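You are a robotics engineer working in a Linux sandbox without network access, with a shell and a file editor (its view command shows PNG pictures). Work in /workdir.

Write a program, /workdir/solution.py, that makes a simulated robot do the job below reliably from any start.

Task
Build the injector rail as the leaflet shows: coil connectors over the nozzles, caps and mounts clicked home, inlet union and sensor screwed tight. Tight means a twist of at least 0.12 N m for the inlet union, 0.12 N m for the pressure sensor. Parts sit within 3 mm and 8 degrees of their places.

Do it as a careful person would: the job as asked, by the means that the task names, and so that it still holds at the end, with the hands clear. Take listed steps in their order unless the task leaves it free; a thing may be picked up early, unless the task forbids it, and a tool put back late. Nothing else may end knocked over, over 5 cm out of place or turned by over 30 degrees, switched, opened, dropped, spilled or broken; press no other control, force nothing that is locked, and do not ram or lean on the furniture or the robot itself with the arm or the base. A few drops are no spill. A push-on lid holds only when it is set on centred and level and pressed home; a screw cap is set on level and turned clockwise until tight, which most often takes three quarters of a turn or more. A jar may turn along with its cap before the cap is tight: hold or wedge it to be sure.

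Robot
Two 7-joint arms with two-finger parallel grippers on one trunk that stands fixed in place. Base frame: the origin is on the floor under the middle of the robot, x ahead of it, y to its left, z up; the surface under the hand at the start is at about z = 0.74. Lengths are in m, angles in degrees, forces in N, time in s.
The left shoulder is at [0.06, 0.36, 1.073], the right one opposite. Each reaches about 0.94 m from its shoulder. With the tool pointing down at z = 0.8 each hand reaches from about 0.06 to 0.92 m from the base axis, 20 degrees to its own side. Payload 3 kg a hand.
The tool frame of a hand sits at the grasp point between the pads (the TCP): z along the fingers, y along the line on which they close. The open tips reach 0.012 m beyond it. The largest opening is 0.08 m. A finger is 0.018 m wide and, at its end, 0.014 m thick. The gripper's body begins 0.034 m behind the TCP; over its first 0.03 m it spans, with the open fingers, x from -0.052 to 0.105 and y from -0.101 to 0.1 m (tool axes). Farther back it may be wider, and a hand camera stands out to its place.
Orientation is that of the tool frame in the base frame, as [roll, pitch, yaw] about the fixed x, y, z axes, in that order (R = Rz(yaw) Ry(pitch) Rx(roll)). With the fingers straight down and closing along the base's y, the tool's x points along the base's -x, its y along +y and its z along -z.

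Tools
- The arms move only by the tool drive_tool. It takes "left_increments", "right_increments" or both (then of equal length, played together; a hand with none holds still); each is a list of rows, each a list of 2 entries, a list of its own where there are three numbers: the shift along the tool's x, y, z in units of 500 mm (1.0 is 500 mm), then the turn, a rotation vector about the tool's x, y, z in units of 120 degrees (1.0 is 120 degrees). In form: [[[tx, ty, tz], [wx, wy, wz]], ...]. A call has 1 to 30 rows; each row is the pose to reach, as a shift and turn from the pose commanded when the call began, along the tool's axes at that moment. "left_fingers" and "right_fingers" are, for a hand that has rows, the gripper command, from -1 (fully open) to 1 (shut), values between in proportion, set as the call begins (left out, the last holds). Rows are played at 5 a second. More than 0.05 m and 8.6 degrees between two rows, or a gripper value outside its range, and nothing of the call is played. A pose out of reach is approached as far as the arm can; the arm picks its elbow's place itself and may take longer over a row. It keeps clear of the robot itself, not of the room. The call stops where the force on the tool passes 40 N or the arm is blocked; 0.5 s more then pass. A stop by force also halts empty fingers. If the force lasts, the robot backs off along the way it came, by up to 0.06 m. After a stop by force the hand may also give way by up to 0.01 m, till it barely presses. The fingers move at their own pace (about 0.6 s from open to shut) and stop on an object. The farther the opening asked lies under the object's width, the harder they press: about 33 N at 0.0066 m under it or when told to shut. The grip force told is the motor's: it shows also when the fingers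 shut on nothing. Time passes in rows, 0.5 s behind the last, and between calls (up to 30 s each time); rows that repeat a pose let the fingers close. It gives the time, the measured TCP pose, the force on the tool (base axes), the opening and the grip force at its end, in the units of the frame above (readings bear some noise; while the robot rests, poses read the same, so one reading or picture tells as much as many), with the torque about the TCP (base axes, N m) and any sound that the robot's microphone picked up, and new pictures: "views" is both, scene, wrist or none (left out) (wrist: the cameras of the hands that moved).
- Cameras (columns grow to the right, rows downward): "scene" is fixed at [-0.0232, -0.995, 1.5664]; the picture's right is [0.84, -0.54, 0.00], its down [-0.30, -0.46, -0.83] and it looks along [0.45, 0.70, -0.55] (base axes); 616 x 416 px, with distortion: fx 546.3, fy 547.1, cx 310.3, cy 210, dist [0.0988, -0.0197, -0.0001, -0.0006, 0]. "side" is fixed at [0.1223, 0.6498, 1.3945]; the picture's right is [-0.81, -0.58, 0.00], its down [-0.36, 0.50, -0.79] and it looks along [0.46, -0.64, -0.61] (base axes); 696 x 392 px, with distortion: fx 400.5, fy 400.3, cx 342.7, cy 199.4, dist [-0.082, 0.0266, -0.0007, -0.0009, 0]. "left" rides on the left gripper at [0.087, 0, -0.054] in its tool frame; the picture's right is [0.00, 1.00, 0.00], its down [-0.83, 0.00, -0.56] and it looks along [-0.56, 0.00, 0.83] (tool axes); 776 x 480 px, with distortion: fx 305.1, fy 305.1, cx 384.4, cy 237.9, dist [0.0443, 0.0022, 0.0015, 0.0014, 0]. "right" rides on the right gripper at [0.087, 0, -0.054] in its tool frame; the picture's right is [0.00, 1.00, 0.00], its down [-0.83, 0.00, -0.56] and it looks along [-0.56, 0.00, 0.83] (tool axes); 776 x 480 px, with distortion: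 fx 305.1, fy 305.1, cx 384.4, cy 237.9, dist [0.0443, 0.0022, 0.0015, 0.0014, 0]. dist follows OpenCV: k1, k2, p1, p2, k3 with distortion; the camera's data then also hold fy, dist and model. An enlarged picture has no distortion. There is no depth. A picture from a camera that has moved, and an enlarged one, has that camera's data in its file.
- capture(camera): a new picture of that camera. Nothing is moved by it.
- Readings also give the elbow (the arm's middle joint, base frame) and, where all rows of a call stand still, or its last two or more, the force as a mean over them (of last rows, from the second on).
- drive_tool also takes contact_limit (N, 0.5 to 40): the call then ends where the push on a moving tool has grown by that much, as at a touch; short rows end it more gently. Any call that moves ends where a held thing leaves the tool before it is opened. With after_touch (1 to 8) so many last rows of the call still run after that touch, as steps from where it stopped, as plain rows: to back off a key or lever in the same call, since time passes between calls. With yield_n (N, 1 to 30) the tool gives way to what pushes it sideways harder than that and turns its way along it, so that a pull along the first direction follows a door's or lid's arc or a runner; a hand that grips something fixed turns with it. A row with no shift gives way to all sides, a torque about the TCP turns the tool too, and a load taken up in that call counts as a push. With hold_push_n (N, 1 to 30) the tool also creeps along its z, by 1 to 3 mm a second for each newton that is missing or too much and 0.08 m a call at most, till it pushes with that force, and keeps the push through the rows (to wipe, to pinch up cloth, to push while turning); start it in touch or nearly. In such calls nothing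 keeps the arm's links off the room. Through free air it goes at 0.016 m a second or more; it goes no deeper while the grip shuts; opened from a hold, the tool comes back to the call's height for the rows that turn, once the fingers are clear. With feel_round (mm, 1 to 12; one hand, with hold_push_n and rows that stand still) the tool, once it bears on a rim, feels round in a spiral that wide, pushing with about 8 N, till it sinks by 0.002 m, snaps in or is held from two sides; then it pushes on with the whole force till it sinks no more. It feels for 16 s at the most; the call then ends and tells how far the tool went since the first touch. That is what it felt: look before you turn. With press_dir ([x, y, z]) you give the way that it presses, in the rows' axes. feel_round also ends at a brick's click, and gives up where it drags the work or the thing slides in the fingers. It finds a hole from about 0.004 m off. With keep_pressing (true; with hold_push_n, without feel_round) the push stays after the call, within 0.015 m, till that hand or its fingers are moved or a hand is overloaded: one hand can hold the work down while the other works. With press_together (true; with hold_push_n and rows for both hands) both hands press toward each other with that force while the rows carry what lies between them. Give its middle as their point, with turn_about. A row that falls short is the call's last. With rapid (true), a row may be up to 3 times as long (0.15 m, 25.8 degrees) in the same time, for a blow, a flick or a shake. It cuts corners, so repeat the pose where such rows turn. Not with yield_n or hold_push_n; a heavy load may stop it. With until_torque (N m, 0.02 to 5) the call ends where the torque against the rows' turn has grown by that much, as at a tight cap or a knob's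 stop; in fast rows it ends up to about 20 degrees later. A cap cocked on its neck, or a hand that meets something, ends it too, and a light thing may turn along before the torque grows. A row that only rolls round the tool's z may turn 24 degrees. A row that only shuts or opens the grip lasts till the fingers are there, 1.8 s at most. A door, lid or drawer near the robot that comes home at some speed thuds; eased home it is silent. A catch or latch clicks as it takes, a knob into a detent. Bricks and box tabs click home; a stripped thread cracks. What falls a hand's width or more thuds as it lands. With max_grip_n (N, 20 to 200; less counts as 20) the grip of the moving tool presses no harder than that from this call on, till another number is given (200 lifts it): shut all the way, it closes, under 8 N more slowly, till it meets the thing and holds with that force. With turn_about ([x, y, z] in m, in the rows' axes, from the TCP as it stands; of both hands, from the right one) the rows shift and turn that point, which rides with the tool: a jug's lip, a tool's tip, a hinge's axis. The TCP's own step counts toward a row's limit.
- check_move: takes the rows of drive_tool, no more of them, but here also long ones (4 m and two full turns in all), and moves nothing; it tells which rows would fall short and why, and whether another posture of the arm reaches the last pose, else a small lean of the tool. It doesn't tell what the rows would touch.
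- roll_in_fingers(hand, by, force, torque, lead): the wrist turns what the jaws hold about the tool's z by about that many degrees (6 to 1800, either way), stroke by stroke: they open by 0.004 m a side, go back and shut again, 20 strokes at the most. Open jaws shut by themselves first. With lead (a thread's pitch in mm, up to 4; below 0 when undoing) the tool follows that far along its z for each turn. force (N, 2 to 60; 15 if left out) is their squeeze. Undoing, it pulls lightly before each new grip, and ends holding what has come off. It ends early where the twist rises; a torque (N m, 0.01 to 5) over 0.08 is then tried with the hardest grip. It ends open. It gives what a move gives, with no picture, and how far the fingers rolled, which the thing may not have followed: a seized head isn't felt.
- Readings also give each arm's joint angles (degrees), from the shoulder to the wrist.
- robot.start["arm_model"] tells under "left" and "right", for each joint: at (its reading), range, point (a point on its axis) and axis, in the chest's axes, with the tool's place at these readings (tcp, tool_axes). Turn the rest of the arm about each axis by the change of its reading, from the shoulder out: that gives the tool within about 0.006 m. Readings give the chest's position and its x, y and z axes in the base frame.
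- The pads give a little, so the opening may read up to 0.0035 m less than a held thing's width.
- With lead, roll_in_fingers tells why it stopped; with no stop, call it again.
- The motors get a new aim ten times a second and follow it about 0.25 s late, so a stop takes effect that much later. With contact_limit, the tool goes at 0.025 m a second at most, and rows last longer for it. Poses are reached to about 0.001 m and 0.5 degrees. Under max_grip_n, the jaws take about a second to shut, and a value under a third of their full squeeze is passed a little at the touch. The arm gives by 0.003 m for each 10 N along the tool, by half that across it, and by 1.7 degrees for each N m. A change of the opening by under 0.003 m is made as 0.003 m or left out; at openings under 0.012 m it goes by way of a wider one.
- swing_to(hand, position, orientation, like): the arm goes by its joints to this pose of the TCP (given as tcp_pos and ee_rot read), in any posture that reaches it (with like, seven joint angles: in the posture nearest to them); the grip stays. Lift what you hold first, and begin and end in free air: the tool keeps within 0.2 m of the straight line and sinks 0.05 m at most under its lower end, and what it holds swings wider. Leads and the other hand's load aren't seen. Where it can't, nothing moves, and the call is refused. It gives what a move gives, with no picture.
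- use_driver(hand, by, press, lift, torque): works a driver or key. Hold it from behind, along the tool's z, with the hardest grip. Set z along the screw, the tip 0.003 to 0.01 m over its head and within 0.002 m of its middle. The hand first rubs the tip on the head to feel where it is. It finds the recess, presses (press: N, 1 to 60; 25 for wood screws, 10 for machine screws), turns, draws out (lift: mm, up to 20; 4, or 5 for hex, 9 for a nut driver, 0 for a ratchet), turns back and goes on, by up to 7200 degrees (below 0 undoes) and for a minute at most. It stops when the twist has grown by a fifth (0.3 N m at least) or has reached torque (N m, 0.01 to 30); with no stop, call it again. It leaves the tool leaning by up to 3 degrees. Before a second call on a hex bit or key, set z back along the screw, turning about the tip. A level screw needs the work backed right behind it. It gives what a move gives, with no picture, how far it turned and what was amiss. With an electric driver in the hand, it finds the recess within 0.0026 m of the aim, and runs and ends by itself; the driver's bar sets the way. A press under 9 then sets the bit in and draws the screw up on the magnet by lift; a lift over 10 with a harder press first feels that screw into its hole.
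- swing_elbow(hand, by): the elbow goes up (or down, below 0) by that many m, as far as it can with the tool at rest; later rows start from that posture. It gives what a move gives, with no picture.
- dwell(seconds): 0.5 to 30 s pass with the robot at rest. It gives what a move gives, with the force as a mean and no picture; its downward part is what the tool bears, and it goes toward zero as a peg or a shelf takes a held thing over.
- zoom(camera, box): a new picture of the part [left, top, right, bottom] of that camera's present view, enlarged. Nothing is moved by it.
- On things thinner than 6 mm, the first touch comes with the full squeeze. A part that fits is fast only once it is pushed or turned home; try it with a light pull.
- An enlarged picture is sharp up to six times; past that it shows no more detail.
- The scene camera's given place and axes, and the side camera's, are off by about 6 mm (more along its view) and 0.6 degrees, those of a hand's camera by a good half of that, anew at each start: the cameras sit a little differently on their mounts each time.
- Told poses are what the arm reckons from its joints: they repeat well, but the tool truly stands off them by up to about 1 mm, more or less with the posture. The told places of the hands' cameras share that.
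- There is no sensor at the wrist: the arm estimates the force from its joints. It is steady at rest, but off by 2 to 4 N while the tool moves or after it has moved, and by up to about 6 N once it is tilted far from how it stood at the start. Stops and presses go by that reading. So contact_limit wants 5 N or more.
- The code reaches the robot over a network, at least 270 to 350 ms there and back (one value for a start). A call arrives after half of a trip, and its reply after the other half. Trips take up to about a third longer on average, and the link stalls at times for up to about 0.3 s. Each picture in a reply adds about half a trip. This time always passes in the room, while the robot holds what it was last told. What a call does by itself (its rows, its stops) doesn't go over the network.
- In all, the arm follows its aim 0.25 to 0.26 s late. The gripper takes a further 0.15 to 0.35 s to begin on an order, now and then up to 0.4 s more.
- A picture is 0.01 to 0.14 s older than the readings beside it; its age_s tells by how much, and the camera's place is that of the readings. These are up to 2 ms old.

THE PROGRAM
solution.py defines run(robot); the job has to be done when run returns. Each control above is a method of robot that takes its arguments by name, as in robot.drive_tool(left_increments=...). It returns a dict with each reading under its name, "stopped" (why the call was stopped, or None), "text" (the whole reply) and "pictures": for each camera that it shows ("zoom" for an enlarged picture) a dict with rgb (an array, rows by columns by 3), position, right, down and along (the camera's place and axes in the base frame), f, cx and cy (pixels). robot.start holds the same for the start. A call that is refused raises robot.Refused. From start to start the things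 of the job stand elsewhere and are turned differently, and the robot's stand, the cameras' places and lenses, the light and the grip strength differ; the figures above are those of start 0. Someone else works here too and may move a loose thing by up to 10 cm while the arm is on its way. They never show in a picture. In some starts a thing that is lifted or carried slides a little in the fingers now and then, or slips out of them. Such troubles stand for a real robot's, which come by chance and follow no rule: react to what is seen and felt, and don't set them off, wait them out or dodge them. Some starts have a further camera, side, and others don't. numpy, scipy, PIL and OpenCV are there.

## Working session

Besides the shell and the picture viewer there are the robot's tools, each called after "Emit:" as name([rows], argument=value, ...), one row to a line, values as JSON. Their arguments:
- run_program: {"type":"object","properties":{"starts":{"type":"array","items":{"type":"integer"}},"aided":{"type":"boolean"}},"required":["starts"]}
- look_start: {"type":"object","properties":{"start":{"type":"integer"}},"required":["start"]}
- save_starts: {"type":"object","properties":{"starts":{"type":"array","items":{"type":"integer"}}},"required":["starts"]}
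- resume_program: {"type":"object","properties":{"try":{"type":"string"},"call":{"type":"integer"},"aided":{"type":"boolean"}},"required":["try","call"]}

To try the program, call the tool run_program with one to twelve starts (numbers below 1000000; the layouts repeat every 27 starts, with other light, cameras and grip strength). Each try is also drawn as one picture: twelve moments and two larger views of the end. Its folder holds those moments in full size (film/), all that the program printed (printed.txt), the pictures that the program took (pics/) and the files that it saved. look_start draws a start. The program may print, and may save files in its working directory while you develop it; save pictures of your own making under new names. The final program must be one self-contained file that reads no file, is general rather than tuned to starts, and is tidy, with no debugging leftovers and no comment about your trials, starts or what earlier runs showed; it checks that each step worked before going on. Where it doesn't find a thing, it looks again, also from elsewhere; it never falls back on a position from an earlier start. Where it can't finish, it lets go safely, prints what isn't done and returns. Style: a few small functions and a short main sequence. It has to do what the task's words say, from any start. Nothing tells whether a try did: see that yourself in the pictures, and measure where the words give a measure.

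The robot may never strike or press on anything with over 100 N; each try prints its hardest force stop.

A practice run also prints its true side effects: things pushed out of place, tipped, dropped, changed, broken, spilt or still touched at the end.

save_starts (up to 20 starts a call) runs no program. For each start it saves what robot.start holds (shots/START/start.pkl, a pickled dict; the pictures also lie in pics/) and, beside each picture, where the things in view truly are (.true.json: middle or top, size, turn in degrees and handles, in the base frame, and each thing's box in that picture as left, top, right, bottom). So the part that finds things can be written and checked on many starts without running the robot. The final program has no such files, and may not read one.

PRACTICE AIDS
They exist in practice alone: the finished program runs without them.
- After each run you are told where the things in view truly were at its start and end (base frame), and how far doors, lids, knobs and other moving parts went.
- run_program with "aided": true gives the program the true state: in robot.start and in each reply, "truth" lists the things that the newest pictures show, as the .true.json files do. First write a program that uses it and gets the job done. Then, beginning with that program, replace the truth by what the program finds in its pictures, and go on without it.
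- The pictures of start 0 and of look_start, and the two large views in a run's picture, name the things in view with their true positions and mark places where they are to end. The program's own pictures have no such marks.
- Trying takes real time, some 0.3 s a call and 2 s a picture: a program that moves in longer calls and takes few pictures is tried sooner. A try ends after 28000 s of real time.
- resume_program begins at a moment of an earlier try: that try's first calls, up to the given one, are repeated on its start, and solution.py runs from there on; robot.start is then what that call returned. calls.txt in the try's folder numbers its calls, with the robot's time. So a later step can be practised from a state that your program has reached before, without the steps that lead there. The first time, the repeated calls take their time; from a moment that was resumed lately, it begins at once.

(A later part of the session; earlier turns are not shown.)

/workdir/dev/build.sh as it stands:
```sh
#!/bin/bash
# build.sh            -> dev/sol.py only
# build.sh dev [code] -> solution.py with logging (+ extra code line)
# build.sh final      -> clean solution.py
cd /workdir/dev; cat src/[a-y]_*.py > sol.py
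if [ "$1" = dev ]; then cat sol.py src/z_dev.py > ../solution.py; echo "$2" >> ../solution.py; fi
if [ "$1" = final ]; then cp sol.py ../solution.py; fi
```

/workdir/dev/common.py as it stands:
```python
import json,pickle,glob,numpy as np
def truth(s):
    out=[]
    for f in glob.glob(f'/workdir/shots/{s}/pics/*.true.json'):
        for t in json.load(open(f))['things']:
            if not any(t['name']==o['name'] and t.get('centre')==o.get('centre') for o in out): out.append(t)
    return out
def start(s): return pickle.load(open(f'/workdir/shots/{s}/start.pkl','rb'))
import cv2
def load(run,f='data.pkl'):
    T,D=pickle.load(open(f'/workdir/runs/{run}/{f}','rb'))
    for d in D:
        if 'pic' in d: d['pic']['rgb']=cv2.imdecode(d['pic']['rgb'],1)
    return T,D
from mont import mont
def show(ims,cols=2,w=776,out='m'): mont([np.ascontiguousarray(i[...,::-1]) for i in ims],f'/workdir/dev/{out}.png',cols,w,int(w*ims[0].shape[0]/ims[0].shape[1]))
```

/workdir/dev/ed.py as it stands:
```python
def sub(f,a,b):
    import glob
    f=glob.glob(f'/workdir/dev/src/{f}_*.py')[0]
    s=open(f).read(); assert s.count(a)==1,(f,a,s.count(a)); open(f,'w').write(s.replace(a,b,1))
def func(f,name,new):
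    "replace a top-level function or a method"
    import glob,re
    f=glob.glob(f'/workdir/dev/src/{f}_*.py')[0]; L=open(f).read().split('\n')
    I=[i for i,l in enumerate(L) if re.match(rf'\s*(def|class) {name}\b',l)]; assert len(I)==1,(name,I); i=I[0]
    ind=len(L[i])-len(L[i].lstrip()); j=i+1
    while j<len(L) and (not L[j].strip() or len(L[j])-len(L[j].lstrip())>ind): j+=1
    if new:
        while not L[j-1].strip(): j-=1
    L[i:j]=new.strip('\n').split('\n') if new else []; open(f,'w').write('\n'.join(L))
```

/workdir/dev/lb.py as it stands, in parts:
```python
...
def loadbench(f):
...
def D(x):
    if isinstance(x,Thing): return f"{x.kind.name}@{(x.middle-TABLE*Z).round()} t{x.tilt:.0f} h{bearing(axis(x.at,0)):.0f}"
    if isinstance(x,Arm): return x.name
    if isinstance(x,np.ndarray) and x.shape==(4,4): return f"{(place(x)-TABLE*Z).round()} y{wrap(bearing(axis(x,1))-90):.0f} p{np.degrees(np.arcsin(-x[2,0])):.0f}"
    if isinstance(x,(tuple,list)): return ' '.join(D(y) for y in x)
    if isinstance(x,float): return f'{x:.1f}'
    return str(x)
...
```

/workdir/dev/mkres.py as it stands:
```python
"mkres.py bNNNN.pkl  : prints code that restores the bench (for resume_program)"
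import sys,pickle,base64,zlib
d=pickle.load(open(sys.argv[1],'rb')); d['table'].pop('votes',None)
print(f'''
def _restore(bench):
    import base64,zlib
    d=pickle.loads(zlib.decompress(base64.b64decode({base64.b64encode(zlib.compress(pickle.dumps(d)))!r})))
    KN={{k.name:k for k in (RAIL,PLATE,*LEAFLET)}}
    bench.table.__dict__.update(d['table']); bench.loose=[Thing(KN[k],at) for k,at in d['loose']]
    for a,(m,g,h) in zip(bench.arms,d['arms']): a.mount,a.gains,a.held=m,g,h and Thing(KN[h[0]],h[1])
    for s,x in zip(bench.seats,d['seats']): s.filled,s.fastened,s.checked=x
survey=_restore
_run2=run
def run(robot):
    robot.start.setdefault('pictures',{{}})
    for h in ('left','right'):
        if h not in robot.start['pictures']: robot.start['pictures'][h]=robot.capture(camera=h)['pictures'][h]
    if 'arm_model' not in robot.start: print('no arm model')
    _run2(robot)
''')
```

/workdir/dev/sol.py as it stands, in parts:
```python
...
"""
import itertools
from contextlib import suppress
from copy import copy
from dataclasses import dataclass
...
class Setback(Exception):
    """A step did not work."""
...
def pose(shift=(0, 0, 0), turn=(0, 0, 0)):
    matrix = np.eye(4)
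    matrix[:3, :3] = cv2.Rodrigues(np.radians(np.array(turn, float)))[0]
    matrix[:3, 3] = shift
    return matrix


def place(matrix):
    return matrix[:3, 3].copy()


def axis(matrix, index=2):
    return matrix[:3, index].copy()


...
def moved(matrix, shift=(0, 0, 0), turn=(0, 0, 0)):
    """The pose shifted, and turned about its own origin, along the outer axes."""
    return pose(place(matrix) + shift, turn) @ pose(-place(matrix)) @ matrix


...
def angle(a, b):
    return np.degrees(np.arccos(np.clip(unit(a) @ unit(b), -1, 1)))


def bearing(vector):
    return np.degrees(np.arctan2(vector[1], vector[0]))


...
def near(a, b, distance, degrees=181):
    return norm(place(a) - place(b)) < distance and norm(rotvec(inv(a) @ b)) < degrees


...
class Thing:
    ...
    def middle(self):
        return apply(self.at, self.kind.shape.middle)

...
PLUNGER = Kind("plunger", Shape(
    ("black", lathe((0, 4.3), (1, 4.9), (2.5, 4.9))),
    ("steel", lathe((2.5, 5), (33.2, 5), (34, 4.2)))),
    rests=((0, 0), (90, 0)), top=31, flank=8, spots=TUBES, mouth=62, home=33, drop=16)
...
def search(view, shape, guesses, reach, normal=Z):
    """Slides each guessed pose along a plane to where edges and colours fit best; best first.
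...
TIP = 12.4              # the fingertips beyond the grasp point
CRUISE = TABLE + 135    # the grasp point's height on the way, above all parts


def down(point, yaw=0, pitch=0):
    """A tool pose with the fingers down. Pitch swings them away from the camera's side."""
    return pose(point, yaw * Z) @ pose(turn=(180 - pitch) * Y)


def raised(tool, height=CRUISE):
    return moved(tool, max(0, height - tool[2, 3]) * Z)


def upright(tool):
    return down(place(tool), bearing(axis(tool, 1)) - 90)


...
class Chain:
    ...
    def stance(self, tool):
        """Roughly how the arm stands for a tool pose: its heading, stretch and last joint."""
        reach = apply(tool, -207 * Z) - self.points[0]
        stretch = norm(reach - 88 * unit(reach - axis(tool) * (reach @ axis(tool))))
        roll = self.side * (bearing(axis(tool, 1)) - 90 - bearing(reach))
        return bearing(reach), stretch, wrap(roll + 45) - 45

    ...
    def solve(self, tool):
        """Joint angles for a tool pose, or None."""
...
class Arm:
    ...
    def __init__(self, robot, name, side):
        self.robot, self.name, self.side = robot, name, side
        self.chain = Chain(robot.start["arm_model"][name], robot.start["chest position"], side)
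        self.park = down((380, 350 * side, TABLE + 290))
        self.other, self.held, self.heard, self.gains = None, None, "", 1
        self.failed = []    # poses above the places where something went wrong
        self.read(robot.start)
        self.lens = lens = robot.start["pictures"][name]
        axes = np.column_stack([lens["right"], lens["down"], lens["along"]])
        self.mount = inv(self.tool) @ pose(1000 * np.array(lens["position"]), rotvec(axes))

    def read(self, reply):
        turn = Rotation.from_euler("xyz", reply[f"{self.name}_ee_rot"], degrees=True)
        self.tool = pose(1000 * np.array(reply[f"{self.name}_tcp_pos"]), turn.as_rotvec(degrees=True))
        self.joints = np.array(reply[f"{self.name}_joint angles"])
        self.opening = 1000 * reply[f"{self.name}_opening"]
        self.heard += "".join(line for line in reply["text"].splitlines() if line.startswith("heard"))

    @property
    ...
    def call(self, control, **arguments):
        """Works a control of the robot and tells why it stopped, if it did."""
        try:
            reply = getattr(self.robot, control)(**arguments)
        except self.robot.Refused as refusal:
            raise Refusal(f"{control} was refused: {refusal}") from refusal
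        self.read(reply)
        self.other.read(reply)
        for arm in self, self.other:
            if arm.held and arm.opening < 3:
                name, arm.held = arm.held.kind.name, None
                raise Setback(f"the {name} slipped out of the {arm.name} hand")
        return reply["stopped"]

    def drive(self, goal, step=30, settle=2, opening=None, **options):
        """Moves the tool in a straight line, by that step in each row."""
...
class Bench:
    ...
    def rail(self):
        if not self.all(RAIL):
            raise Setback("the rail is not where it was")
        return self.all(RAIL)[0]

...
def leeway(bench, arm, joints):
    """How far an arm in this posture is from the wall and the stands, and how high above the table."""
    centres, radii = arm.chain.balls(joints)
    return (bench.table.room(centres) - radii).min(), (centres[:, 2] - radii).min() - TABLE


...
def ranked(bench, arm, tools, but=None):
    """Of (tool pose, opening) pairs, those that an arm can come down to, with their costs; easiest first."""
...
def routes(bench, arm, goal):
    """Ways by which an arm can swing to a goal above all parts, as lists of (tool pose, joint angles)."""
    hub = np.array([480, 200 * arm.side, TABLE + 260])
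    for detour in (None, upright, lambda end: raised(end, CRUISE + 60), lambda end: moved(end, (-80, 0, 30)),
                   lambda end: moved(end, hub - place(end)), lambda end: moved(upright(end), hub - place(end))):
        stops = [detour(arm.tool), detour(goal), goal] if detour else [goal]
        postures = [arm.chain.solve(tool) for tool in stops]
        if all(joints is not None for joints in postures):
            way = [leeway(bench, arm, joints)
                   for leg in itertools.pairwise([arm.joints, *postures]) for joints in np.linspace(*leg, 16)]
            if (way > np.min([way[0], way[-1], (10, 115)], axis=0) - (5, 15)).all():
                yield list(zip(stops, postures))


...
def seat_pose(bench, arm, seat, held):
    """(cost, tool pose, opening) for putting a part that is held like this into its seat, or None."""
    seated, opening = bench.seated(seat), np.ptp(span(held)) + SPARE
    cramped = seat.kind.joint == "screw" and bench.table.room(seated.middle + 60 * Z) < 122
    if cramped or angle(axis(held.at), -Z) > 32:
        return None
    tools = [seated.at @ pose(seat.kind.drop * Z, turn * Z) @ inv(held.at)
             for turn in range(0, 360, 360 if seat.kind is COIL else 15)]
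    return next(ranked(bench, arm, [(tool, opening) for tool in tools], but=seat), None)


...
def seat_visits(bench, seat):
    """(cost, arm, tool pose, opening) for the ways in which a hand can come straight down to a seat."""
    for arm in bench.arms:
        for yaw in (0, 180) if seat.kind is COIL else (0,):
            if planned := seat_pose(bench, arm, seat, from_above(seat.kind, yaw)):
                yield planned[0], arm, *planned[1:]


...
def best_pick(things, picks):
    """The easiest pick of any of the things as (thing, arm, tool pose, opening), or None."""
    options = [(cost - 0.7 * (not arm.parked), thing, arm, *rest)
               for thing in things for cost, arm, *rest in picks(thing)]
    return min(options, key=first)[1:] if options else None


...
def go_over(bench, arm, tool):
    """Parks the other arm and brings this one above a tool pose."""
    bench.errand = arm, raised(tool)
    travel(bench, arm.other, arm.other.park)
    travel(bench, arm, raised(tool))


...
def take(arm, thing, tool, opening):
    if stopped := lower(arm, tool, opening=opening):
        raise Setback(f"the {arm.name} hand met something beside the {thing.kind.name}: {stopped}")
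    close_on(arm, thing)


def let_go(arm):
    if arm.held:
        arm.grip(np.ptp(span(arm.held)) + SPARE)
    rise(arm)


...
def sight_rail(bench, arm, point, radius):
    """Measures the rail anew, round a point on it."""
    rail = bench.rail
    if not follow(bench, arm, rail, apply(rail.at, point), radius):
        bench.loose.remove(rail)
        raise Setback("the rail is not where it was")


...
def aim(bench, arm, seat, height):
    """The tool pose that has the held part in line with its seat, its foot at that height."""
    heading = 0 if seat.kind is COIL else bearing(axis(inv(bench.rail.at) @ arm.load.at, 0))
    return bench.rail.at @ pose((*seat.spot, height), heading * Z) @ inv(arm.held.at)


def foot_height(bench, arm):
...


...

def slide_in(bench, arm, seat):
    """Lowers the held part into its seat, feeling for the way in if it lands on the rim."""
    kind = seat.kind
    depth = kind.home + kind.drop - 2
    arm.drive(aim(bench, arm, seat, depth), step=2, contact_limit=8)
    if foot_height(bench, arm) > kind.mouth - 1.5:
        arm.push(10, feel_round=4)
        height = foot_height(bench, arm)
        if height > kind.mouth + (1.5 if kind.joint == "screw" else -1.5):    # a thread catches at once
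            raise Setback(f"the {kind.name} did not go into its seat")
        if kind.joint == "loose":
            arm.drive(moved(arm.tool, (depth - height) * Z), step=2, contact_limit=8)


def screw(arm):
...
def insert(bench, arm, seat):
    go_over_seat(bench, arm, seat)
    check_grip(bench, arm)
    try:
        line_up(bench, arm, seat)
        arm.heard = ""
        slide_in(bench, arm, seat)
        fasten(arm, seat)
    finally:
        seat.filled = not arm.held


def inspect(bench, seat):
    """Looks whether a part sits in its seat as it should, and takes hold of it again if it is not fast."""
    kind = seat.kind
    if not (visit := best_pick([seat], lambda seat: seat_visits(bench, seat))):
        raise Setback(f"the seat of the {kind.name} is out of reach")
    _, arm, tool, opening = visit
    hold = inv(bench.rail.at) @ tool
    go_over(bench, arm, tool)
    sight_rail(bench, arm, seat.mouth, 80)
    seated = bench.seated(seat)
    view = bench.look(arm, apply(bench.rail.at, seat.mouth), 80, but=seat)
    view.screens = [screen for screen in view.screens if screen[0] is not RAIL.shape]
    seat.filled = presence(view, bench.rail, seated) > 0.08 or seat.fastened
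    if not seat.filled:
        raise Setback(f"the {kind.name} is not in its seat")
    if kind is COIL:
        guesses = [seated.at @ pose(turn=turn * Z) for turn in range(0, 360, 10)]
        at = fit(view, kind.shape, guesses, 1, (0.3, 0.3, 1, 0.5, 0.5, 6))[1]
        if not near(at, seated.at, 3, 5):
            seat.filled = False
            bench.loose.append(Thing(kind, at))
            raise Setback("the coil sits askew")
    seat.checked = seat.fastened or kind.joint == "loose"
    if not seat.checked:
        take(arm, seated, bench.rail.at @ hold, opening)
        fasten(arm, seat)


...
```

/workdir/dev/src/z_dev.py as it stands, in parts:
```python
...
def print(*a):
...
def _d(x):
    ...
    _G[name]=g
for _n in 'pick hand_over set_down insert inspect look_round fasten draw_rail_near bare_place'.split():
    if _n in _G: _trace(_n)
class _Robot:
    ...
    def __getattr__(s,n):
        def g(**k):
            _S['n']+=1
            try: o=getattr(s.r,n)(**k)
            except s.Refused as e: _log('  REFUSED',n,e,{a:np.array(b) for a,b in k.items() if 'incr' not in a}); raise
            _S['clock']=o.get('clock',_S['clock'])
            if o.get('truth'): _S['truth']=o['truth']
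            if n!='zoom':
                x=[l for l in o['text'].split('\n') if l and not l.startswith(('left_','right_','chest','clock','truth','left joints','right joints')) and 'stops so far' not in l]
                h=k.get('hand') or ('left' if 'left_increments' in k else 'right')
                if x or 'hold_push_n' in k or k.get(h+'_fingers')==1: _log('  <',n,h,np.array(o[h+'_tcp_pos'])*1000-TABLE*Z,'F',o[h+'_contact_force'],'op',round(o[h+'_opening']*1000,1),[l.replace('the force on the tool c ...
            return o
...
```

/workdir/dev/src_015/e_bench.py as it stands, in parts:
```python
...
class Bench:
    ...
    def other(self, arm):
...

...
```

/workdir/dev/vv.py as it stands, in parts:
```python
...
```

Emit:
resume_program(try="021_start8", call=199, aided=true)

```text
start 8: the program crashed; ended at 550 s after 1 calls; force stops 0; side effects: none; picture: runs/022_start8/film.png
truly, at the start (base frame, m): rail body middle [0.594, 0.114, 0.771], turned -88.0 degrees; plunger middle [0.507, 0.09, 0.757], turned -24.0 degrees; injector coil middle [0.423, 0.051, 0.754], turned -123.0 degrees; plunger middle [0.445, -0.136, 0.757], turned 51.0 degrees; injector coil middle [0.541, 0.464, 0.754], turned 99.0 degrees; plunger middle [0.363, -0.014, 0.757], turned -57.0 degrees; injector coil middle [0.419, 0.155, 0.754], turned 139.0 degrees; plunger middle [0.694, -0.135, 0.757], turned -132.0 degrees; injector coil middle [0.663, 0.399, 0.754], turned -138.0 degrees; rubber mount middle [0.738, -0.129, 0.75], turned 98.0 degrees; rubber mount middle [0.761, 0.064, 0.75], turned 31.0 degrees; inlet union middle [0.771, -0.005, 0.749], turned -106.0 degrees; pressure sensor middle [0.682, 0.114, 0.751], turned -3.0 degrees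; coil cap middle [0.481, 0.277, 0.748], turned -12.0 degrees; coil cap middle [0.398, 0.362, 0.748], turned 144.0 degrees; coil cap middle [0.721, 0.173, 0.748], turned 161.0 degrees
truly, at the end (base frame, m): rail body middle [0.592, 0.115, 0.771], turned -88.0 degrees; plunger middle [0.507, 0.09, 0.757], turned -24.0 degrees; injector coil middle [0.423, 0.051, 0.754], turned -123.0 degrees; plunger middle [0.445, -0.136, 0.757], turned 51.0 degrees; injector coil middle [0.541, 0.464, 0.754], turned 99.0 degrees; plunger middle [0.363, -0.014, 0.757], turned -57.0 degrees; injector coil middle [0.419, 0.155, 0.754], turned 139.0 degrees; plunger middle [0.694, -0.135, 0.757], turned -132.0 degrees; injector coil middle [0.663, 0.399, 0.754], turned -138.0 degrees; rubber mount middle [0.625, 0.178, 0.763], turned 20.0 degrees; rubber mount middle [0.629, 0.054, 0.763], turned -14.0 degrees; inlet union middle [0.577, 0.21, 0.781], turned -166.0 degrees; pressure sensor middle [0.682, 0.114, 0.751], turned -3.0 degrees; coil cap middle [0.481, 0.277, 0.748], turned -12.0 degrees; coil cap middle [0.398, 0.362, 0.748], turned 144.0 degrees; coil cap middle [0.721, 0.173, 0.748], turned 161.0 degrees
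Traceback (most recent call last):
  File "solution.py", line 1756, in run
    if h not in robot.start.setdefault('pictures',{}): robot.start['pictures'][h]=robot.capture(camera=h)['pictures'][h]
                                                                                  ~~~~~~~~~~~~~^^^^^^^^^^
  File "solution.py", line 1689, in g
    if x or 'hold_push_n' in k or k.get(h+'_fingers')==1: _log('  <',n,h,np.array(o[h+'_tcp_pos'])*1000-TABLE*Z,'F',o[h+'_contact_force'],'op',round(o[h+'_opening']*1000,1),[l.replace('the force on the tool changed by as much as was asked; the commanded pose now lies on the row\'s line, as far along as the tool got','touch') for l in x])
                                                                                  ~^^^^^^^^^^^^^^
KeyError: 'right_tcp_pos'
```

```bash
cd /workdir/dev; python - <<'E'
from ed import *
sub('z',"if n!='zoom':","if n not in('zoom','capture'):")
E
./build.sh dev "$(python mkres.py ../runs/021_start8/b0189.pkl; cat /tmp/x.py)"; for r in ../runs/021_*; do grep -a -h -A3 -E "INSPECT +(inlet|pressure)" $r/log.txt | grep follow | sed 's/.*follow//' | tr -s ' ' | tr '\n' '|'; echo; done
```

```text
 0.67 [-2.2 -0.3 -0. ] [ 0.1 0.1 -0.9]| 0.68 [-0.9 -1.4 -0.4] [0.3 0.1 0.2]|
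 0.63 [-4.4 1.9 -1.3] [-0.1 -0. -2.8]| 0.68 [ 0.1 -2.4 -0.1] [ 0.1 0.1 -0. ]|
 0.68 [-1.3 2. 0.7] [-0.1 -0. -2.4]| 0.72 [-1.1 2.9 0.3] [-0.1 0.1 0.1]|
 0.61 [ 2. 1.2 -0.4] [-0.1 0.1 -2.1]| 0.66 [-1.9 0.5 -0.1] [-0.2 -0.1 0.2]|
 0.67 [-5.6 2. -0.7] [ 0. -0.1 -2. ]| 0.68 [ 0.1 0.3 -0.6] [ 0. -0.1 0.1]| 0.72 [-0.1 1.6 -0.1] [-0.1 -0. -1. ]|
 0.59 [ 0.3 1.4 -0.4] [-0.1 0. 0.5]| 0.65 [-1. -1.1 -0. ] [-0. 0. -0.2]|
 0.66 [-0.2 -2.9 -0.2] [ 0.1 -0.2 -0.9]| 0.67 [-2.5 1.9 -0.1] [-0.1 -0.1 -1.1]|
 0.64 [ 2.4 -0.6 0.1] [ 0.1 -0.1 -3.3]| 0.73 [ 0.9 -1. -0.4] [ 0.1 -0.2 -0.2]|
 0.62 [-0.4 -0.7 -0.6] [ 0. 0.1 -0.2]| 0.73 [-0.6 -0.4 -0.6] [-0. 0. -0.5]|
 0.65 [-1.2 -3.4 0.3] [-0.1 -0.2 0.7]| 0.64 [-3.6 0.8 -0.7] [-0.1 0. 0.4]|

 0.67 [-0.7 0.5 -1.2] [ 0.2 -0.1 -0.7]| 0.63 [-3.5 -0.2 -0.2] [-0. 0.2 -0.8]|
```

Emit:
resume_program(try="021_start8", call=199, aided=true)

```text
start 8: the program crashed; ended at 585 s after 21 calls; force stops 0; side effects: none; picture: runs/023_start8/film.png
truly, at the start (base frame, m): rail body middle [0.594, 0.114, 0.771], turned -88.0 degrees; plunger middle [0.507, 0.09, 0.757], turned -24.0 degrees; injector coil middle [0.423, 0.051, 0.754], turned -123.0 degrees; plunger middle [0.445, -0.136, 0.757], turned 51.0 degrees; injector coil middle [0.541, 0.464, 0.754], turned 99.0 degrees; plunger middle [0.363, -0.014, 0.757], turned -57.0 degrees; injector coil middle [0.419, 0.155, 0.754], turned 139.0 degrees; plunger middle [0.694, -0.135, 0.757], turned -132.0 degrees; injector coil middle [0.663, 0.399, 0.754], turned -138.0 degrees; rubber mount middle [0.738, -0.129, 0.75], turned 98.0 degrees; rubber mount middle [0.761, 0.064, 0.75], turned 31.0 degrees; inlet union middle [0.771, -0.005, 0.749], turned -106.0 degrees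; pressure sensor middle [0.682, 0.114, 0.751], turned -3.0 degrees; coil cap middle [0.481, 0.277, 0.748], turned -12.0 degrees; coil cap middle [0.398, 0.362, 0.748], turned 144.0 degrees; coil cap middle [0.721, 0.173, 0.748], turned 161.0 degrees
truly, at the end (base frame, m): rail body middle [0.589, 0.113, 0.771], turned -88.0 degrees; plunger middle [0.507, 0.09, 0.757], turned -24.0 degrees; injector coil middle [0.423, 0.051, 0.754], turned -123.0 degrees; plunger middle [0.445, -0.136, 0.757], turned 51.0 degrees; injector coil middle [0.541, 0.464, 0.754], turned 99.0 degrees; plunger middle [0.363, -0.014, 0.757], turned -57.0 degrees; injector coil middle [0.419, 0.155, 0.754], turned 139.0 degrees; plunger middle [0.694, -0.135, 0.757], turned -132.0 degrees; injector coil middle [0.663, 0.399, 0.754], turned -138.0 degrees; rubber mount middle [0.623, 0.176, 0.763], turned 20.0 degrees; rubber mount middle [0.626, 0.052, 0.763], turned -14.0 degrees; inlet union middle [0.575, 0.208, 0.781], turned -166.0 degrees; pressure sensor middle [0.682, 0.114, 0.751], turned -3.0 degrees; coil cap middle [0.481, 0.277, 0.748], turned -12.0 degrees; coil cap middle [0.398, 0.362, 0.748], turned 144.0 degrees; coil cap middle [0.721, 0.173, 0.748], turned 161.0 degrees
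[2] [ -33.1   39.    46.2  125.3  -49.8   36.  -198.3]
[3] shut M 0.06 F [1.1, 0.4, -1.7] op 10.0 31.1 [577.5 209.9  58.6] y112 p-0 None 
[4] turn M 0.03 F [0.4, 2.3, 1.1] op 10.5 30.9 [577.4 210.1  58.6] y100 p-0 None 
[5] turn M 0.17 F [0.9, 3.4, 1.0] op 10.5 30.4 [577.3 210.3  58.1] y88 p-0 None 
[6] turn M 0.2 F [0.8, 0.4, 0.6] op 10.5 31.4 [577.4 208.8  58.1] y88 p-0 None 
[7] ut.12 M 0.09 F [1.1, 0.5, -1.8] op 10.5 31.1 [577.7 209.5  58.5] y88 p-0 None 
[8] open M 0.07 F [2.2, -0.8, -1.0] op 20.5 0.0 [577.7 209.7  58.2] y88 p-0 None 
[9] shut M 0.08 F [2.0, -1.3, -0.7] op 10.5 31.1 [577.8 209.7  58.5] y88 p-0 None 
[10] ut.12 M 0.09 F [2.0, 0.1, -0.8] op 10.5 31.3 [576.5 209.7  58.3] y88 p0 stopped in row 5 (left hand): the torque grew by t 
[11] open M 0.13 F [1.5, 0.8, -0.8] op 20.5 0.0 [576.5 209.7  58.3] y88 p0 None 
[12] shut M 0.13 F [1.6, 0.7, -0.6] op 10.5 31.2 [576.6 209.7  58.3] y88 p0 None 
[13] ut.15 M 0.22 F [-0.2, 3.0, 0.6] op 10.5 31.0 [575.9 209.8  58.5] y87 p1 None 
[14] open M 0.17 F [1.0, 1.0, 0.2] op 20.5 0.1 [576.1 209.5  59.4] y87 p1 None 
[16] shut M 0.19 F [1.7, 0.6, 0.8] op 10.5 31.1 [576.  209.5  56.2] y87 p1 None 
[17] ut.18 M 0.21 F [4.3, 5.0, 1.0] op 10.5 30.6 [574.4 207.7  56.2] y87 p1 None 
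Traceback (most recent call last):
  File "solution.py", line 1775, in run
    arm.grip(34); rise(arm); seat.filled=True
                  ~~~~^^^^^
  File "solution.py", line 1270, in rise
    raise Setback(f"the {arm.name} hand cannot rise")
<run_path>.Setback: the left hand cannot rise
```

```bash
cd /workdir/dev; cat > /tmp/t.py <<'E'
from lb import *
for f in ('021_start8/b0204','021_start13/b0158'):
    b=loadbench(f'../runs/{f}.pkl'); a=b.arms[0]
    print(a.joints,D(a.tool),a.chain.low,a.chain.high,a.chain.stance(a.tool),a.chain.solve(a.tool))
    goal=a.park
    for w in np.linspace(a.joints,a.chain.solve(goal),9): print(np.array(leeway(b,a,w)).round(),end=' ')
    print(len(list(routes(b,a,goal))))
    v=best_pick([b.seats[2]],lambda s:seat_visits(b,s)); print(D(v[1:]),len(list(routes(b,a,raised(v[2])))))
    for w in np.linspace(a.joints,a.chain.solve(raised(v[2])),9): print(np.array(leeway(b,a,w)).round(),end=' ')
    print()
E
PYTHONPATH=. python /tmp/t.py
```

```text
Traceback (most recent call last):
  File "/tmp/t.py", line 1, in <module>
    from lb import *
  File "/workdir/dev/lb.py", line 1, in <module>
    from vv import *
  File "/workdir/dev/vv.py", line 3, in <module>
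    from sol import *
  File "/workdir/dev/sol.py", line 14, in <module>
    import cv2
ModuleNotFoundError: No module named 'cv2'
```

```bash
cd /workdir/dev; cp /tmp/t.py t.py; python t.py
```

```text
[ -43.5   31.5   59.3  127.9  -41.3   42.1 -202.8] [575. 208. 134.] y113 p-1 [-156.  -91.  -40.   42. -156.  -25. -201.] [156.  91.  40. 171. 156. 171. 111.] (np.float64(-16.285986002514793), np.float64(447.2374026282141), np.float64(128.9880803678435)) None
[144. 122.] [188. 111.] [177. 116.] [197. 137.] [233. 167.] [259. 204.] [306. 235.] [301. 257.] [285. 278.] 1
left [579. 209.  54.] y-118 p-0 21.4 0
[144. 122.] [157. 102.] [172.  88.] [191.  82.] [154.  79.] [150.  82.] [148.  90.] [153. 104.] [166. 123.] 
[ -31.2   36.1   53.5  118.   -41.2   45.1 -196.3] [610. 154. 135.] y116 p-1 [-156.  -91.  -40.   42. -156.  -25. -201.] [156.  91.  40. 171. 156. 171. 111.] (np.float64(-20.399536841518962), np.float64(494.2937417013217), np.float64(-223.18580273545805)) None
[ 72. 122.] [ 92. 120.] [109. 130.] [138. 153.] [183. 183.] [208. 218.] [219. 245.] [203. 262.] [183. 278.] 1
left [613. 152.  54.] y-122 p0 21.4 0
[ 72. 122.] [ 86. 104.] [82. 92.] [78. 85.] [78. 82.] [74. 84.] [72. 92.] [ 80. 105.] [ 69. 123.] 
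```

```bash
cd /workdir; dev/lg 021_start11 213 232 | head -40 | cut -c1-190; grep -E "^(21[3-9])" runs/021_start11/calls.txt
```

```text
[214 318s] < drive_tool left [495. -24.5 40.4] F [2.1, -0.8, 1.2] op 18.9 ['stopped in row 8 (left hand): touch']
[214 318s] depth 1.7 xy [-62.1 35.3]
[214 318s] FASTEN left rubber mount(-62, 35.6)
[215 320s] < drive_tool left [495. -26.9 37.9] F [1.5, -2.9, 5.1] op 18.9 []
[216 322s] < drive_tool left [495.3 -25. 32.1] F [0.5, 0.5, 1.3] op 30.1 ['heard: snap']
[217 324s] INSPECT rubber mount(-62, 35.6)
[218 324s] fit follow 0.68 [ 0.7 -0.4 -0.3] [-0.1 -0.2 0.3]
[219 324s] presence rubber mount 0.39
[222 334s] < drive_tool left [495.2 -25.3 33.3] F [-0.5, -0.3, 1.2] op 18.9 []
[222 334s] FASTEN left rubber mount(-62, 35.6)
[223 336s] < drive_tool left [495.3 -25.9 31.4] F [-9.5, 8.8, 30.3] op 18.9 []
[226 343s] INSPECT rubber mount(-62, 35.6)
[227 343s] fit follow 0.68 [-0.1 0.3 -0.3] [-0.2 -0.2 0. ]
[228 343s] presence rubber mount 0.37
[228 343s] PICK rubber mount@[ 655.1 -317.2 9.9] t90 h-89 right [ 666.8 -316.9 14.4] y-179 p0 30.00
[231 352s] identify [ 655.1 -317.2 9.9] -> rubber mount@[ 653.7 -318. 9.6] t90 h-89 1.01 [(0.76, 'rubber mount'), (0.45, 'rubber mount')]
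213 317.8 s drive_tool
214 320.2 s drive_tool
215 322.1 s drive_tool
216 324.5 s drive_tool
217 324.9 s zoom
218 325.6 s zoom
219 330.1 s drive_tool
```

```bash
cd /workdir/dev; cat > t.py <<'E'
from ed import *
sub('d','''        self.heard += "".join(line for line in reply["text"].splitlines() if line.startswith("heard"))
''','')
sub('d','self.other, self.held, self.heard, self.gains = None, None, "", 1','self.other, self.held, self.clicked, self.gains = None, None, False, 1')
sub('d','''        self.other.read(reply)
''','''        self.other.read(reply)
        self.clicked |= bool(re.search("heard.*(snap|click)", reply["text"]))
''')
sub('a','import itertools\n','import itertools\nimport re\n')
func('d','push','''
    def feel_round(self):
        """Presses lightly down and feels for the way in."""
        self.drive(self.tool, hold_push_n=9, press_dir=list(-self.tool[2, :3]), feel_round=4)

    def press(self, home):
        """Presses slowly and firmly down onto a pose. Tells whether the full force was reached there."""
        return bool(self.drive(moved(home, -15 * Z), step=1, contact_limit=29)) and near(self.tool, home, 3)

    def roll(self, by):
        """Screws in what is between the fingers. Tells whether it became tight."""
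        stopped = self.call("roll_in_fingers", hand=self.name, by=by, force=30, torque=TIGHT, lead=1.5)
        return "torque asked" in (stopped or "")
''')
sub('d','''above all parts

''','''above all parts
TIGHT = 0.18            # N m, half as much again as is asked

''')
sub('f','''lambda end: moved(end, hub - place(end)), lambda end: moved(upright(end), hub - place(end))):''',
'''lambda end: moved(end, hub - place(end)), lambda end: moved(upright(end), hub - place(end)),
                   lambda end: down(hub)):''')
sub('f','''    return next(ranked(bench, arm, [(tool, opening) for tool in tools], but=seat), None)''',
'''    if seat.kind.joint == "screw":    # the wrist needs room for half a turn
        tools = [tool for tool in tools if abs(arm.chain.stance(tool @ pose(turn=90 * Z))[2] + 45) < 25]
    return next(ranked(bench, arm, [(tool, opening) for tool in tools], but=seat), None)''')
func('g','slide_in','''
def slide_in(bench, arm, seat):
    """Lowers the held part into its seat, feeling for the way in if it lands on the rim."""
    kind, threaded = seat.kind, seat.kind.joint == "screw"
    depth = kind.home + kind.drop - 2
    arm.drive(aim(bench, arm, seat, depth), step=2, contact_limit=8)
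    if foot_height(bench, arm) > kind.mouth - (1.5 if threaded else 3):
        arm.feel_round()
        height = foot_height(bench, arm)
        if height > kind.mouth + (1.5 if threaded else -2):    # a thread catches at once
            raise Setback(f"the {kind.name} did not go into its seat")
        if kind.joint == "loose" and height > depth + 3:
            arm.drive(moved(arm.tool, (depth - height) * Z), step=2, contact_limit=8)
''')
func('g','screw','''
def tighten(bench, arm, seat):
    """Gives a screwed-in part its last twist by its broad body, with the fingers across the rail."""
    sight_rail(bench, arm, seat.mouth, 80)
    seated = bench.seated(seat)
    tools = [(seated.at @ down(22 * Z, yaw), 36) for yaw in (30, 210)]
    for _, tool, opening in ranked(bench, arm, tools, but=seat):
        go_over(bench, arm, tool)
        take(arm, seated, tool, opening)
        try:
            return arm.roll(60)
        finally:
            let_go(arm)
    return False


def press_top(arm, seat, tool):
    """Presses a part home with the tip of a finger. The tool pose is one that would hold it."""
    home = moved(tool, (seat.kind.shape.length - seat.kind.top + TIP) * Z) @ pose(5 * Y)
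    arm.clicked = False
    arm.drive(moved(home, 5 * Z), step=5, opening=0, contact_limit=8)
    return arm.press(home) or arm.clicked
''')
func('g','fasten','''
def fasten(bench, arm, seat):
    """Clicks or screws home the part that the hand holds in its seat, and lets go of it."""
    joint = seat.kind.joint
    screwing = joint == "screw" and norm(arm.held.middle[:2]) < 1.8 and angle(axis(arm.held.at), -Z) < 5
    try:
        if joint == "click":
            arm.press(moved(arm.tool, (seat.kind.home - foot_height(bench, arm)) * Z))
            seat.fastened = arm.clicked
        elif screwing:
            seat.fastened = arm.roll(720) or arm.roll(540)
    finally:
        let_go(arm)
    if screwing and not seat.fastened:
        seat.fastened = tighten(bench, arm, seat)
''')
sub('g','''        arm.heard = ""
        slide_in(bench, arm, seat)
        fasten(arm, seat)''','''        arm.clicked = False
        slide_in(bench, arm, seat)
        fasten(bench, arm, seat)''')
sub('g','''    if not seat.checked:
        take(arm, seated, bench.rail.at @ hold, opening)
        fasten(arm, seat)''','''    if kind.joint == "click" and not seat.fastened:
        seat.fastened = press_top(arm, seat, bench.rail.at @ hold)
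    elif kind.joint == "screw" and not seat.fastened:
        take(arm, seated, bench.rail.at @ hold, opening)
        fasten(bench, arm, seat)''')
sub('z','fasten draw_rail_near','fasten tighten press_top draw_rail_near')
sub('z',"'op',round(o[h+'_opening']*1000,1),","'op',round(o[h+'_opening']*1000,1),o[h+'_finger_force'],*([np.round(o[h+'_joint angles'])] if n[0]=='r' else []),")
E
python t.py; grep -n "heard\|\.push" src/*.py; ./build.sh dev "$(python mkres.py ../runs/021_start10/b0128.pkl; cat <<'E'
_c=complete
def complete(bench,seat):
    if seat.kind is PLUNGER: raise _Stop
    if seat.checked: return
    _c(bench,seat)
    _,arm,tool,opening=best_pick([seat], lambda seat: seat_visits(bench, seat))
    if seat.kind.joint=='click': print('top',press_top(arm,seat,tool),_d(arm.tool),_d(tool))
    else: print('tighten',tighten(bench,arm,seat)); sight_rail(bench,arm,seat.mouth,80)
E
)"
```

```text
src/d_arm.py:135:        self.clicked |= bool(re.search("heard.*(snap|click)", reply["text"]))
```

Emit:
resume_program(try="021_start10", call=128, aided=true)

```text
start 10: the program ran to its end; ended at 687 s after 121 calls; force stops 0; side effects: none; picture: runs/024_start10/film.png
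truly, at the start (base frame, m): rail body middle [0.438, 0.139, 0.771], turned -59.0 degrees; plunger middle [0.656, -0.221, 0.757], turned -176.0 degrees; injector coil middle [0.614, 0.424, 0.754], turned 46.0 degrees; plunger middle [0.563, -0.044, 0.757], turned -147.0 degrees; injector coil middle [0.503, 0.435, 0.754], turned 35.0 degrees; plunger middle [0.389, -0.172, 0.757], turned 101.0 degrees; injector coil middle [0.696, 0.232, 0.754], turned 82.0 degrees; plunger middle [0.698, -0.267, 0.757], turned 17.0 degrees; injector coil middle [0.465, 0.36, 0.754], turned 153.0 degrees; rubber mount middle [0.712, -0.074, 0.75], turned -60.0 degrees; rubber mount middle [0.454, -0.047, 0.75], turned -147.0 degrees; inlet union middle [0.78, -0.128, 0.749], turned 4.0 degrees; pressure sensor middle [0.615, 0.029, 0.751], turned -11.0 degrees; coil cap middle [0.754, 0.042, 0.748], turned 21.0 degrees; coil cap middle [0.643, 0.128, 0.748], turned -152.0 degrees; coil cap middle [0.725, 0.33, 0.748], turned 106.0 degrees
truly, at the end (base frame, m): rail body middle [0.426, 0.13, 0.771], turned -68.0 degrees; plunger middle [0.656, -0.221, 0.757], turned -176.0 degrees; injector coil middle [0.614, 0.424, 0.754], turned 46.0 degrees; plunger middle [0.563, -0.044, 0.757], turned -147.0 degrees; injector coil middle [0.503, 0.435, 0.754], turned 35.0 degrees; plunger middle [0.389, -0.172, 0.757], turned 101.0 degrees; injector coil middle [0.696, 0.232, 0.754], turned 82.0 degrees; plunger middle [0.698, -0.267, 0.757], turned 17.0 degrees; injector coil middle [0.465, 0.36, 0.754], turned 153.0 degrees; rubber mount middle [0.483, 0.086, 0.763], turned -158.0 degrees; rubber mount middle [0.436, 0.201, 0.763], turned -142.0 degrees; inlet union middle [0.38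, 0.215, 0.781], turned -97.0 degrees; pressure sensor middle [0.452, 0.037, 0.781], turned 159.0 degrees; coil cap middle [0.754, 0.042, 0.748], turned 21.0 degrees; coil cap middle [0.643, 0.128, 0.748], turned -152.0 degrees; coil cap middle [0.725, 0.33, 0.748], turned 106.0 degrees
[16] top True [504.  101.5  53.7] y-148 p0 [501.  105.6  33.5] y-148 p0
[78] tighten True
[118] tighten True
[119] END real 604 cpu 19
```

```bash
cd /workdir; dev/lg 024_start10 0 200 "identify|check_grip|PICK|HAND_OVER|hand_over" | head -70 | cut -c1-215
```

```text
[0 0s] INSERT left rubber mount(62, 35.6)
[4 245s] fit follow 0.65 [0.3 0.9 0.2] [ 0. 0.3 -0.3]
[7 252s] fit follow 0.56 [0.2 0.1 0. ] [ 0.1 0.1 -0. ]
[9 259s] < drive_tool left [500.6 105.3 35.4] F [-2.1, -0.3, 1.4] op 18.9 35.1 ['stopped in row 10 (left hand): touch']
[9 259s] depth 6.4 xy [62.1 35.9]
[9 259s] FASTEN left rubber mount(62, 35.6)
[9 259s] depth 6.4 xy [62.1 35.9]
[10 262s] < drive_tool left [500.1 105.1 34.2] F [-2.8, -1.4, 1.9] op 18.9 35.4 ['heard: snap', 'stopped in row 12 (left hand): touch']
[12 266s] INSPECT rubber mount(62, 35.6)
[13 266s] fit follow 0.62 [ 0.3 -0.2 0. ] [-0. 0.3 0.4]
[14 266s] presence rubber mount 0.36
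[14 266s] PRESS_TOP left rubber mount(62, 35.6) [501. 105.6 33.5] y-148 p0
[15 272s] < drive_tool left [504.2 101.4 57.9] F [-2.3, -1.2, 1.9] op 0.0 27.3 []
[16 277s] < drive_tool left [504. 101.5 53.7] F [-3.4, -0.3, 3.3] op 0.0 27.2 ['stopped in row 19 (left hand): touch']
[16 277s] PRINT top True [504. 101.5 53.7] y-148 p0 [501. 105.6 33.5] y-148 p0
[23 298s] < drive_tool right [ 774.7 -128.2 15.8] F [1.5, 2.0, 0.8] op 39.5 34.7 []
[24 300s] SET_DOWN right
[24 300s] BARE_PLACE right
[34 329s] < drive_tool right [424.8 -31.4 15. ] F [0.3, 1.4, 0.4] op 21.6 35.5 []
[42 350s] < drive_tool left [599.8 22.3 171.2] F [-3.6, 0.5, 1.2] op 11.3 35.0 []
[44 353s] INSERT left inlet union(-96, -11.5)
[46 357s] REFUSED swing_to it found no way there; nothing moved {'hand': array('left', dtype='<U4'), 'position': array([0.4, 0.2, 0.9]), 'orientation': array([ 179.9, -0.4, -177.1]), 'like': array([ 24.5, -9.5, 0. ,
[50 363s] fit follow 0.68 [ 0.6 -0.3 -0. ] [-0.1 -0.1 -0. ]
[53 370s] fit follow 0.53 [ 0.5 0.1 -0. ] [-0.1 -0.3 0.1]
[55 377s] < drive_tool left [378.9 215.3 58.6] F [-1.4, 0.8, 0.8] op 11.3 34.6 ['stopped in row 8 (left hand): touch']
[55 377s] depth 2.6 xy [-96.2 -11.5]
[55 377s] FASTEN left inlet union(-96, -11.5)
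[56 418s] < roll_in_fingers left [378.2 216.2 56.8] F [0.3, 0.3, -0.1] op 19.7 0.0 [ -23. 12. 36. 162. -38. 10. -126.] ['fingers rolled: 720.0', 'strokes: 5']
[57 455s] < roll_in_fingers left [379.3 217.8 56.6] F [-2.1, -1.1, 1.0] op 18.5 0.1 [ -29. 14. 42. 161. -46. 12. -140.] ['fingers rolled: 366.0', 'strokes: 4', 'stopped: it turns too hard, or the strokes slip, at ab
[59 459s] TIGHTEN left inlet union(-96, -11.5)
[60 459s] fit follow 0.62 [-2.6 1.6 -0.6] [-0. 0. -1.7]
[64 474s] < drive_tool left [378.5 218.6 42.7] F [-2.2, 0.1, 2.9] op 20.6 35.0 []
[65 486s] < roll_in_fingers left [378.9 219. 42.6] F [-1.4, -0.6, 1.9] op 33.4 0.1 [ 20. 12. 2. 163. -5. 5. -16.] ['fingers rolled: 2.0', 'strokes: 2', 'stopped: the twist at the wrist rose to the torque asked for']
[67 489s] INSPECT inlet union(-96, -11.5)
[69 491s] fit follow 0.61 [-4.8 -4.4 -0.4] [-0.1 -0.1 -4.4]
[70 491s] presence inlet union 0.47
[70 491s] TIGHTEN left inlet union(-96, -11.5)
[71 491s] fit follow 0.63 [ 0. 0. -0.4] [-0.1 -0.1 0. ]
[75 504s] < drive_tool left [379.9 217.9 42.2] F [-1.5, 0.4, 1.1] op 19.1 34.7 []
[76 516s] < roll_in_fingers left [379.5 218. 42.2] F [-2.4, -0.5, 0.7] op 30.2 0.0 [ 24. 12. 0. 163. -1. 4. -11.] ['fingers rolled: 1.0', 'strokes: 2', 'stopped: the twist at the wrist rose to the torque asked for']
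[78 519s] PRINT tighten True
[79 519s] fit follow 0.64 [-5.1 -2.9 -0.3] [-0.1 0. -3.1]
[84 534s] < drive_tool left [605.3 30.7 14.5] F [-0.5, -0.2, 1.4] op 21.4 35.5 []
[92 552s] < drive_tool right [600.6 -19. 173.9] F [1.7, 0.7, 0.4] op 21.2 35.5 []
[94 555s] INSERT right pressure sensor(96, -11.5)
[98 562s] fit follow 0.64 [0.7 0.1 0.4] [ 0.1 0.1 -0.1]
[101 568s] fit follow 0.53 [-1.2 0.2 -0.2] [0.1 0. 0.5]
[103 574s] < drive_tool right [452.8 40.7 57.8] F [2.0, -1.1, 2.9] op 21.2 35.3 ['stopped in row 9 (right hand): touch']
[103 574s] depth 1.9 xy [ 96.2 -11.9]
[103 574s] FASTEN right pressure sensor(96, -11.5)
[104 615s] < roll_in_fingers right [452. 38.6 55.9] F [1.4, 0.4, 1.6] op 33.6 0.0 [ 57. 30. -10. 124. 13. 27. 58.] ['fingers rolled: 720.0', 'strokes: 5']
[105 652s] < roll_in_fingers right [451.8 37.2 54.6] F [2.2, 0.1, 2.1] op 34.4 0.0 [ 41. 29. 4. 125. -3. 26. 11.] ['fingers rolled: 331.0', 'strokes: 4', 'stopped: the twist at the wrist rose to the torque asked for
[107 655s] INSPECT pressure sensor(96, -11.5)
[109 659s] fit follow 0.64 [ 0.4 -3.3 0.3] [ 0.1 0.1 -1.1]
[110 659s] presence pressure sensor 0.65
[110 659s] TIGHTEN right pressure sensor(96, -11.5)
[111 659s] fit follow 0.64 [ 0. -0.1 0.3] [0.1 0.1 0. ]
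[115 671s] < drive_tool right [452. 36.7 43.1] F [-0.6, 0.9, 2.0] op 21.8 34.5 []
[116 683s] < roll_in_fingers right [452.1 36.5 43.1] F [-0.3, 0.1, 3.1] op 35.1 0.1 [ 47. 31. -1. 124. 3. 25. -94.] ['fingers rolled: 2.0', 'strokes: 2', 'stopped: the twist at the wrist rose to the torque asked for
[118 686s] PRINT tighten True
[119 686s] fit follow 0.64 [ 0.1 -0.1 0.1] [ 0.1 -0. -0.1]
[119 686s] PRINT END real 604 cpu 19
```

```bash
cd /workdir/dev; grep -h "too hard" ../runs/024_start10/log.txt | cut -c200-520; ls ../runs/021_start10/b021*; cat > /tmp/x.py <<'E'
def complete(bench,seat):
    global TIGHT
    def one(arm,seat,torque,push=False):
        global TIGHT
        TIGHT=torque
        seated=bench.seated(seat)
        for _,tool,opening in ranked(bench,arm,[(seated.at@down(22*Z,yaw),36) for yaw in (30,210)],but=seat):
            hold=inv(bench.rail.at)@tool
            go_over(bench,arm,tool); sight_rail(bench,arm,seat.mouth,80); h0=bearing(axis(bench.rail.at,0))
            take(arm,bench.seated(seat),bench.rail.at@hold,opening)
            if push:
                for i in range(5):
                    r=arm.robot.drive_tool(**{arm.name+'_increments':[[[0,0,0],[0,0,(i>0)*min(k,6)*2/120]] for k in range(1,9)]},hold_push_n=15)
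                    arm.read(r); print('push',r[arm.name+'_moment'],r[arm.name+'_contact_force'],re.findall('heard.*',r['text']))
                s=''
            elif torque: s=arm.call("roll_in_fingers",hand=arm.name,by=30,force=30,torque=torque,lead=1.5)
            else: s='grip only'
            let_go(arm); sight_rail(bench,arm,seat.mouth,80)
            print(arm.name,seat.kind.name,torque,f'rail turned {bearing(axis(bench.rail.at,0))-h0:.1f}',(s or '')[:90]); return
    for arm in bench.arms:
        for t in (0.12,0.18,0.24,0.3): one(arm,bench.seats[3],t)
    for t in (0,0.12,0.18): one(bench.arms[0],bench.seats[2],t)
    one(bench.arms[1],bench.seats[3],0,True)
    one(bench.arms[0],bench.seats[2],0,True)
    raise _Stop
E
./build.sh dev "$(python mkres.py $(ls ../runs/021_start10/b021* | tail -1); cat /tmp/x.py)"
```

```text
d, or the strokes slip, at about 0.17 N m']
../runs/021_start10/b0213.pkl
../runs/021_start10/b0217.pkl
```

Emit:
resume_program(try="021_start10", call=217, aided=true)

```text
start 10: the program ran to its end; ended at 808 s after 35 calls; force stops 1, the hardest at 115 N; side effects: none; picture: runs/025_start10/film.png
truly, at the start (base frame, m): rail body middle [0.438, 0.139, 0.771], turned -59.0 degrees; plunger middle [0.656, -0.221, 0.757], turned -176.0 degrees; injector coil middle [0.614, 0.424, 0.754], turned 46.0 degrees; plunger middle [0.563, -0.044, 0.757], turned -147.0 degrees; injector coil middle [0.503, 0.435, 0.754], turned 35.0 degrees; plunger middle [0.389, -0.172, 0.757], turned 101.0 degrees; injector coil middle [0.696, 0.232, 0.754], turned 82.0 degrees; plunger middle [0.698, -0.267, 0.757], turned 17.0 degrees; injector coil middle [0.465, 0.36, 0.754], turned 153.0 degrees; rubber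 mount middle [0.712, -0.074, 0.75], turned -60.0 degrees; rubber mount middle [0.454, -0.047, 0.75], turned -147.0 degrees; inlet union middle [0.78, -0.128, 0.749], turned 4.0 degrees; pressure sensor middle [0.615, 0.029, 0.751], turned -11.0 degrees; coil cap middle [0.754, 0.042, 0.748], turned 21.0 degrees; coil cap middle [0.643, 0.128, 0.748], turned -152.0 degrees; coil cap middle [0.725, 0.33, 0.748], turned 106.0 degrees
truly, at the end (base frame, m): rail body middle [0.493, 0.144, 0.771], turned -96.0 degrees; plunger middle [0.656, -0.221, 0.757], turned -176.0 degrees; injector coil middle [0.614, 0.424, 0.754], turned 46.0 degrees; plunger middle [0.563, -0.044, 0.757], turned -147.0 degrees; injector coil middle [0.503, 0.435, 0.754], turned 35.0 degrees; plunger middle [0.389, -0.172, 0.757], turned 101.0 degrees; injector coil middle [0.696, 0.232, 0.754], turned 82.0 degrees; plunger middle [0.698, -0.267, 0.757], turned 17.0 degrees; injector coil middle [0.465, 0.36, 0.754], turned 153.0 degrees; rubber mount middle [0.522, 0.078, 0.763], turned 174.0 degrees; rubber mount middle [0.536, 0.202, 0.763], turned -170.0 degrees; inlet union middle [0.493, 0.241, 0.781], turned 155.0 degrees; pressure sensor middle [0.472, 0.05, 0.781], turned 55.0 degrees; coil cap middle [0.754, 0.042, 0.748], turned 21.0 degrees; coil cap middle [0.643, 0.128, 0.748], turned -152.0 degrees; coil cap middle [0.725, 0.33, 0.748], turned 106.0 degrees
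[8] left pressure sensor 0.12 rail turned -0.0 the twist at the wrist rose to the torque asked for
[16] left pressure sensor 0.18 rail turned -1.1 the twist at the wrist rose to the torque asked for
[24] left pressure sensor 0.24 rail turned -5.7 the twist at the wrist rose to the torque asked for
[32] Stopped: the rail is not where it was. Not done: plunger, plunger, plunger, plunger, coil, coil, coil, coil, cap, cap, cap, cap
[33] END real 540 cpu 6
```

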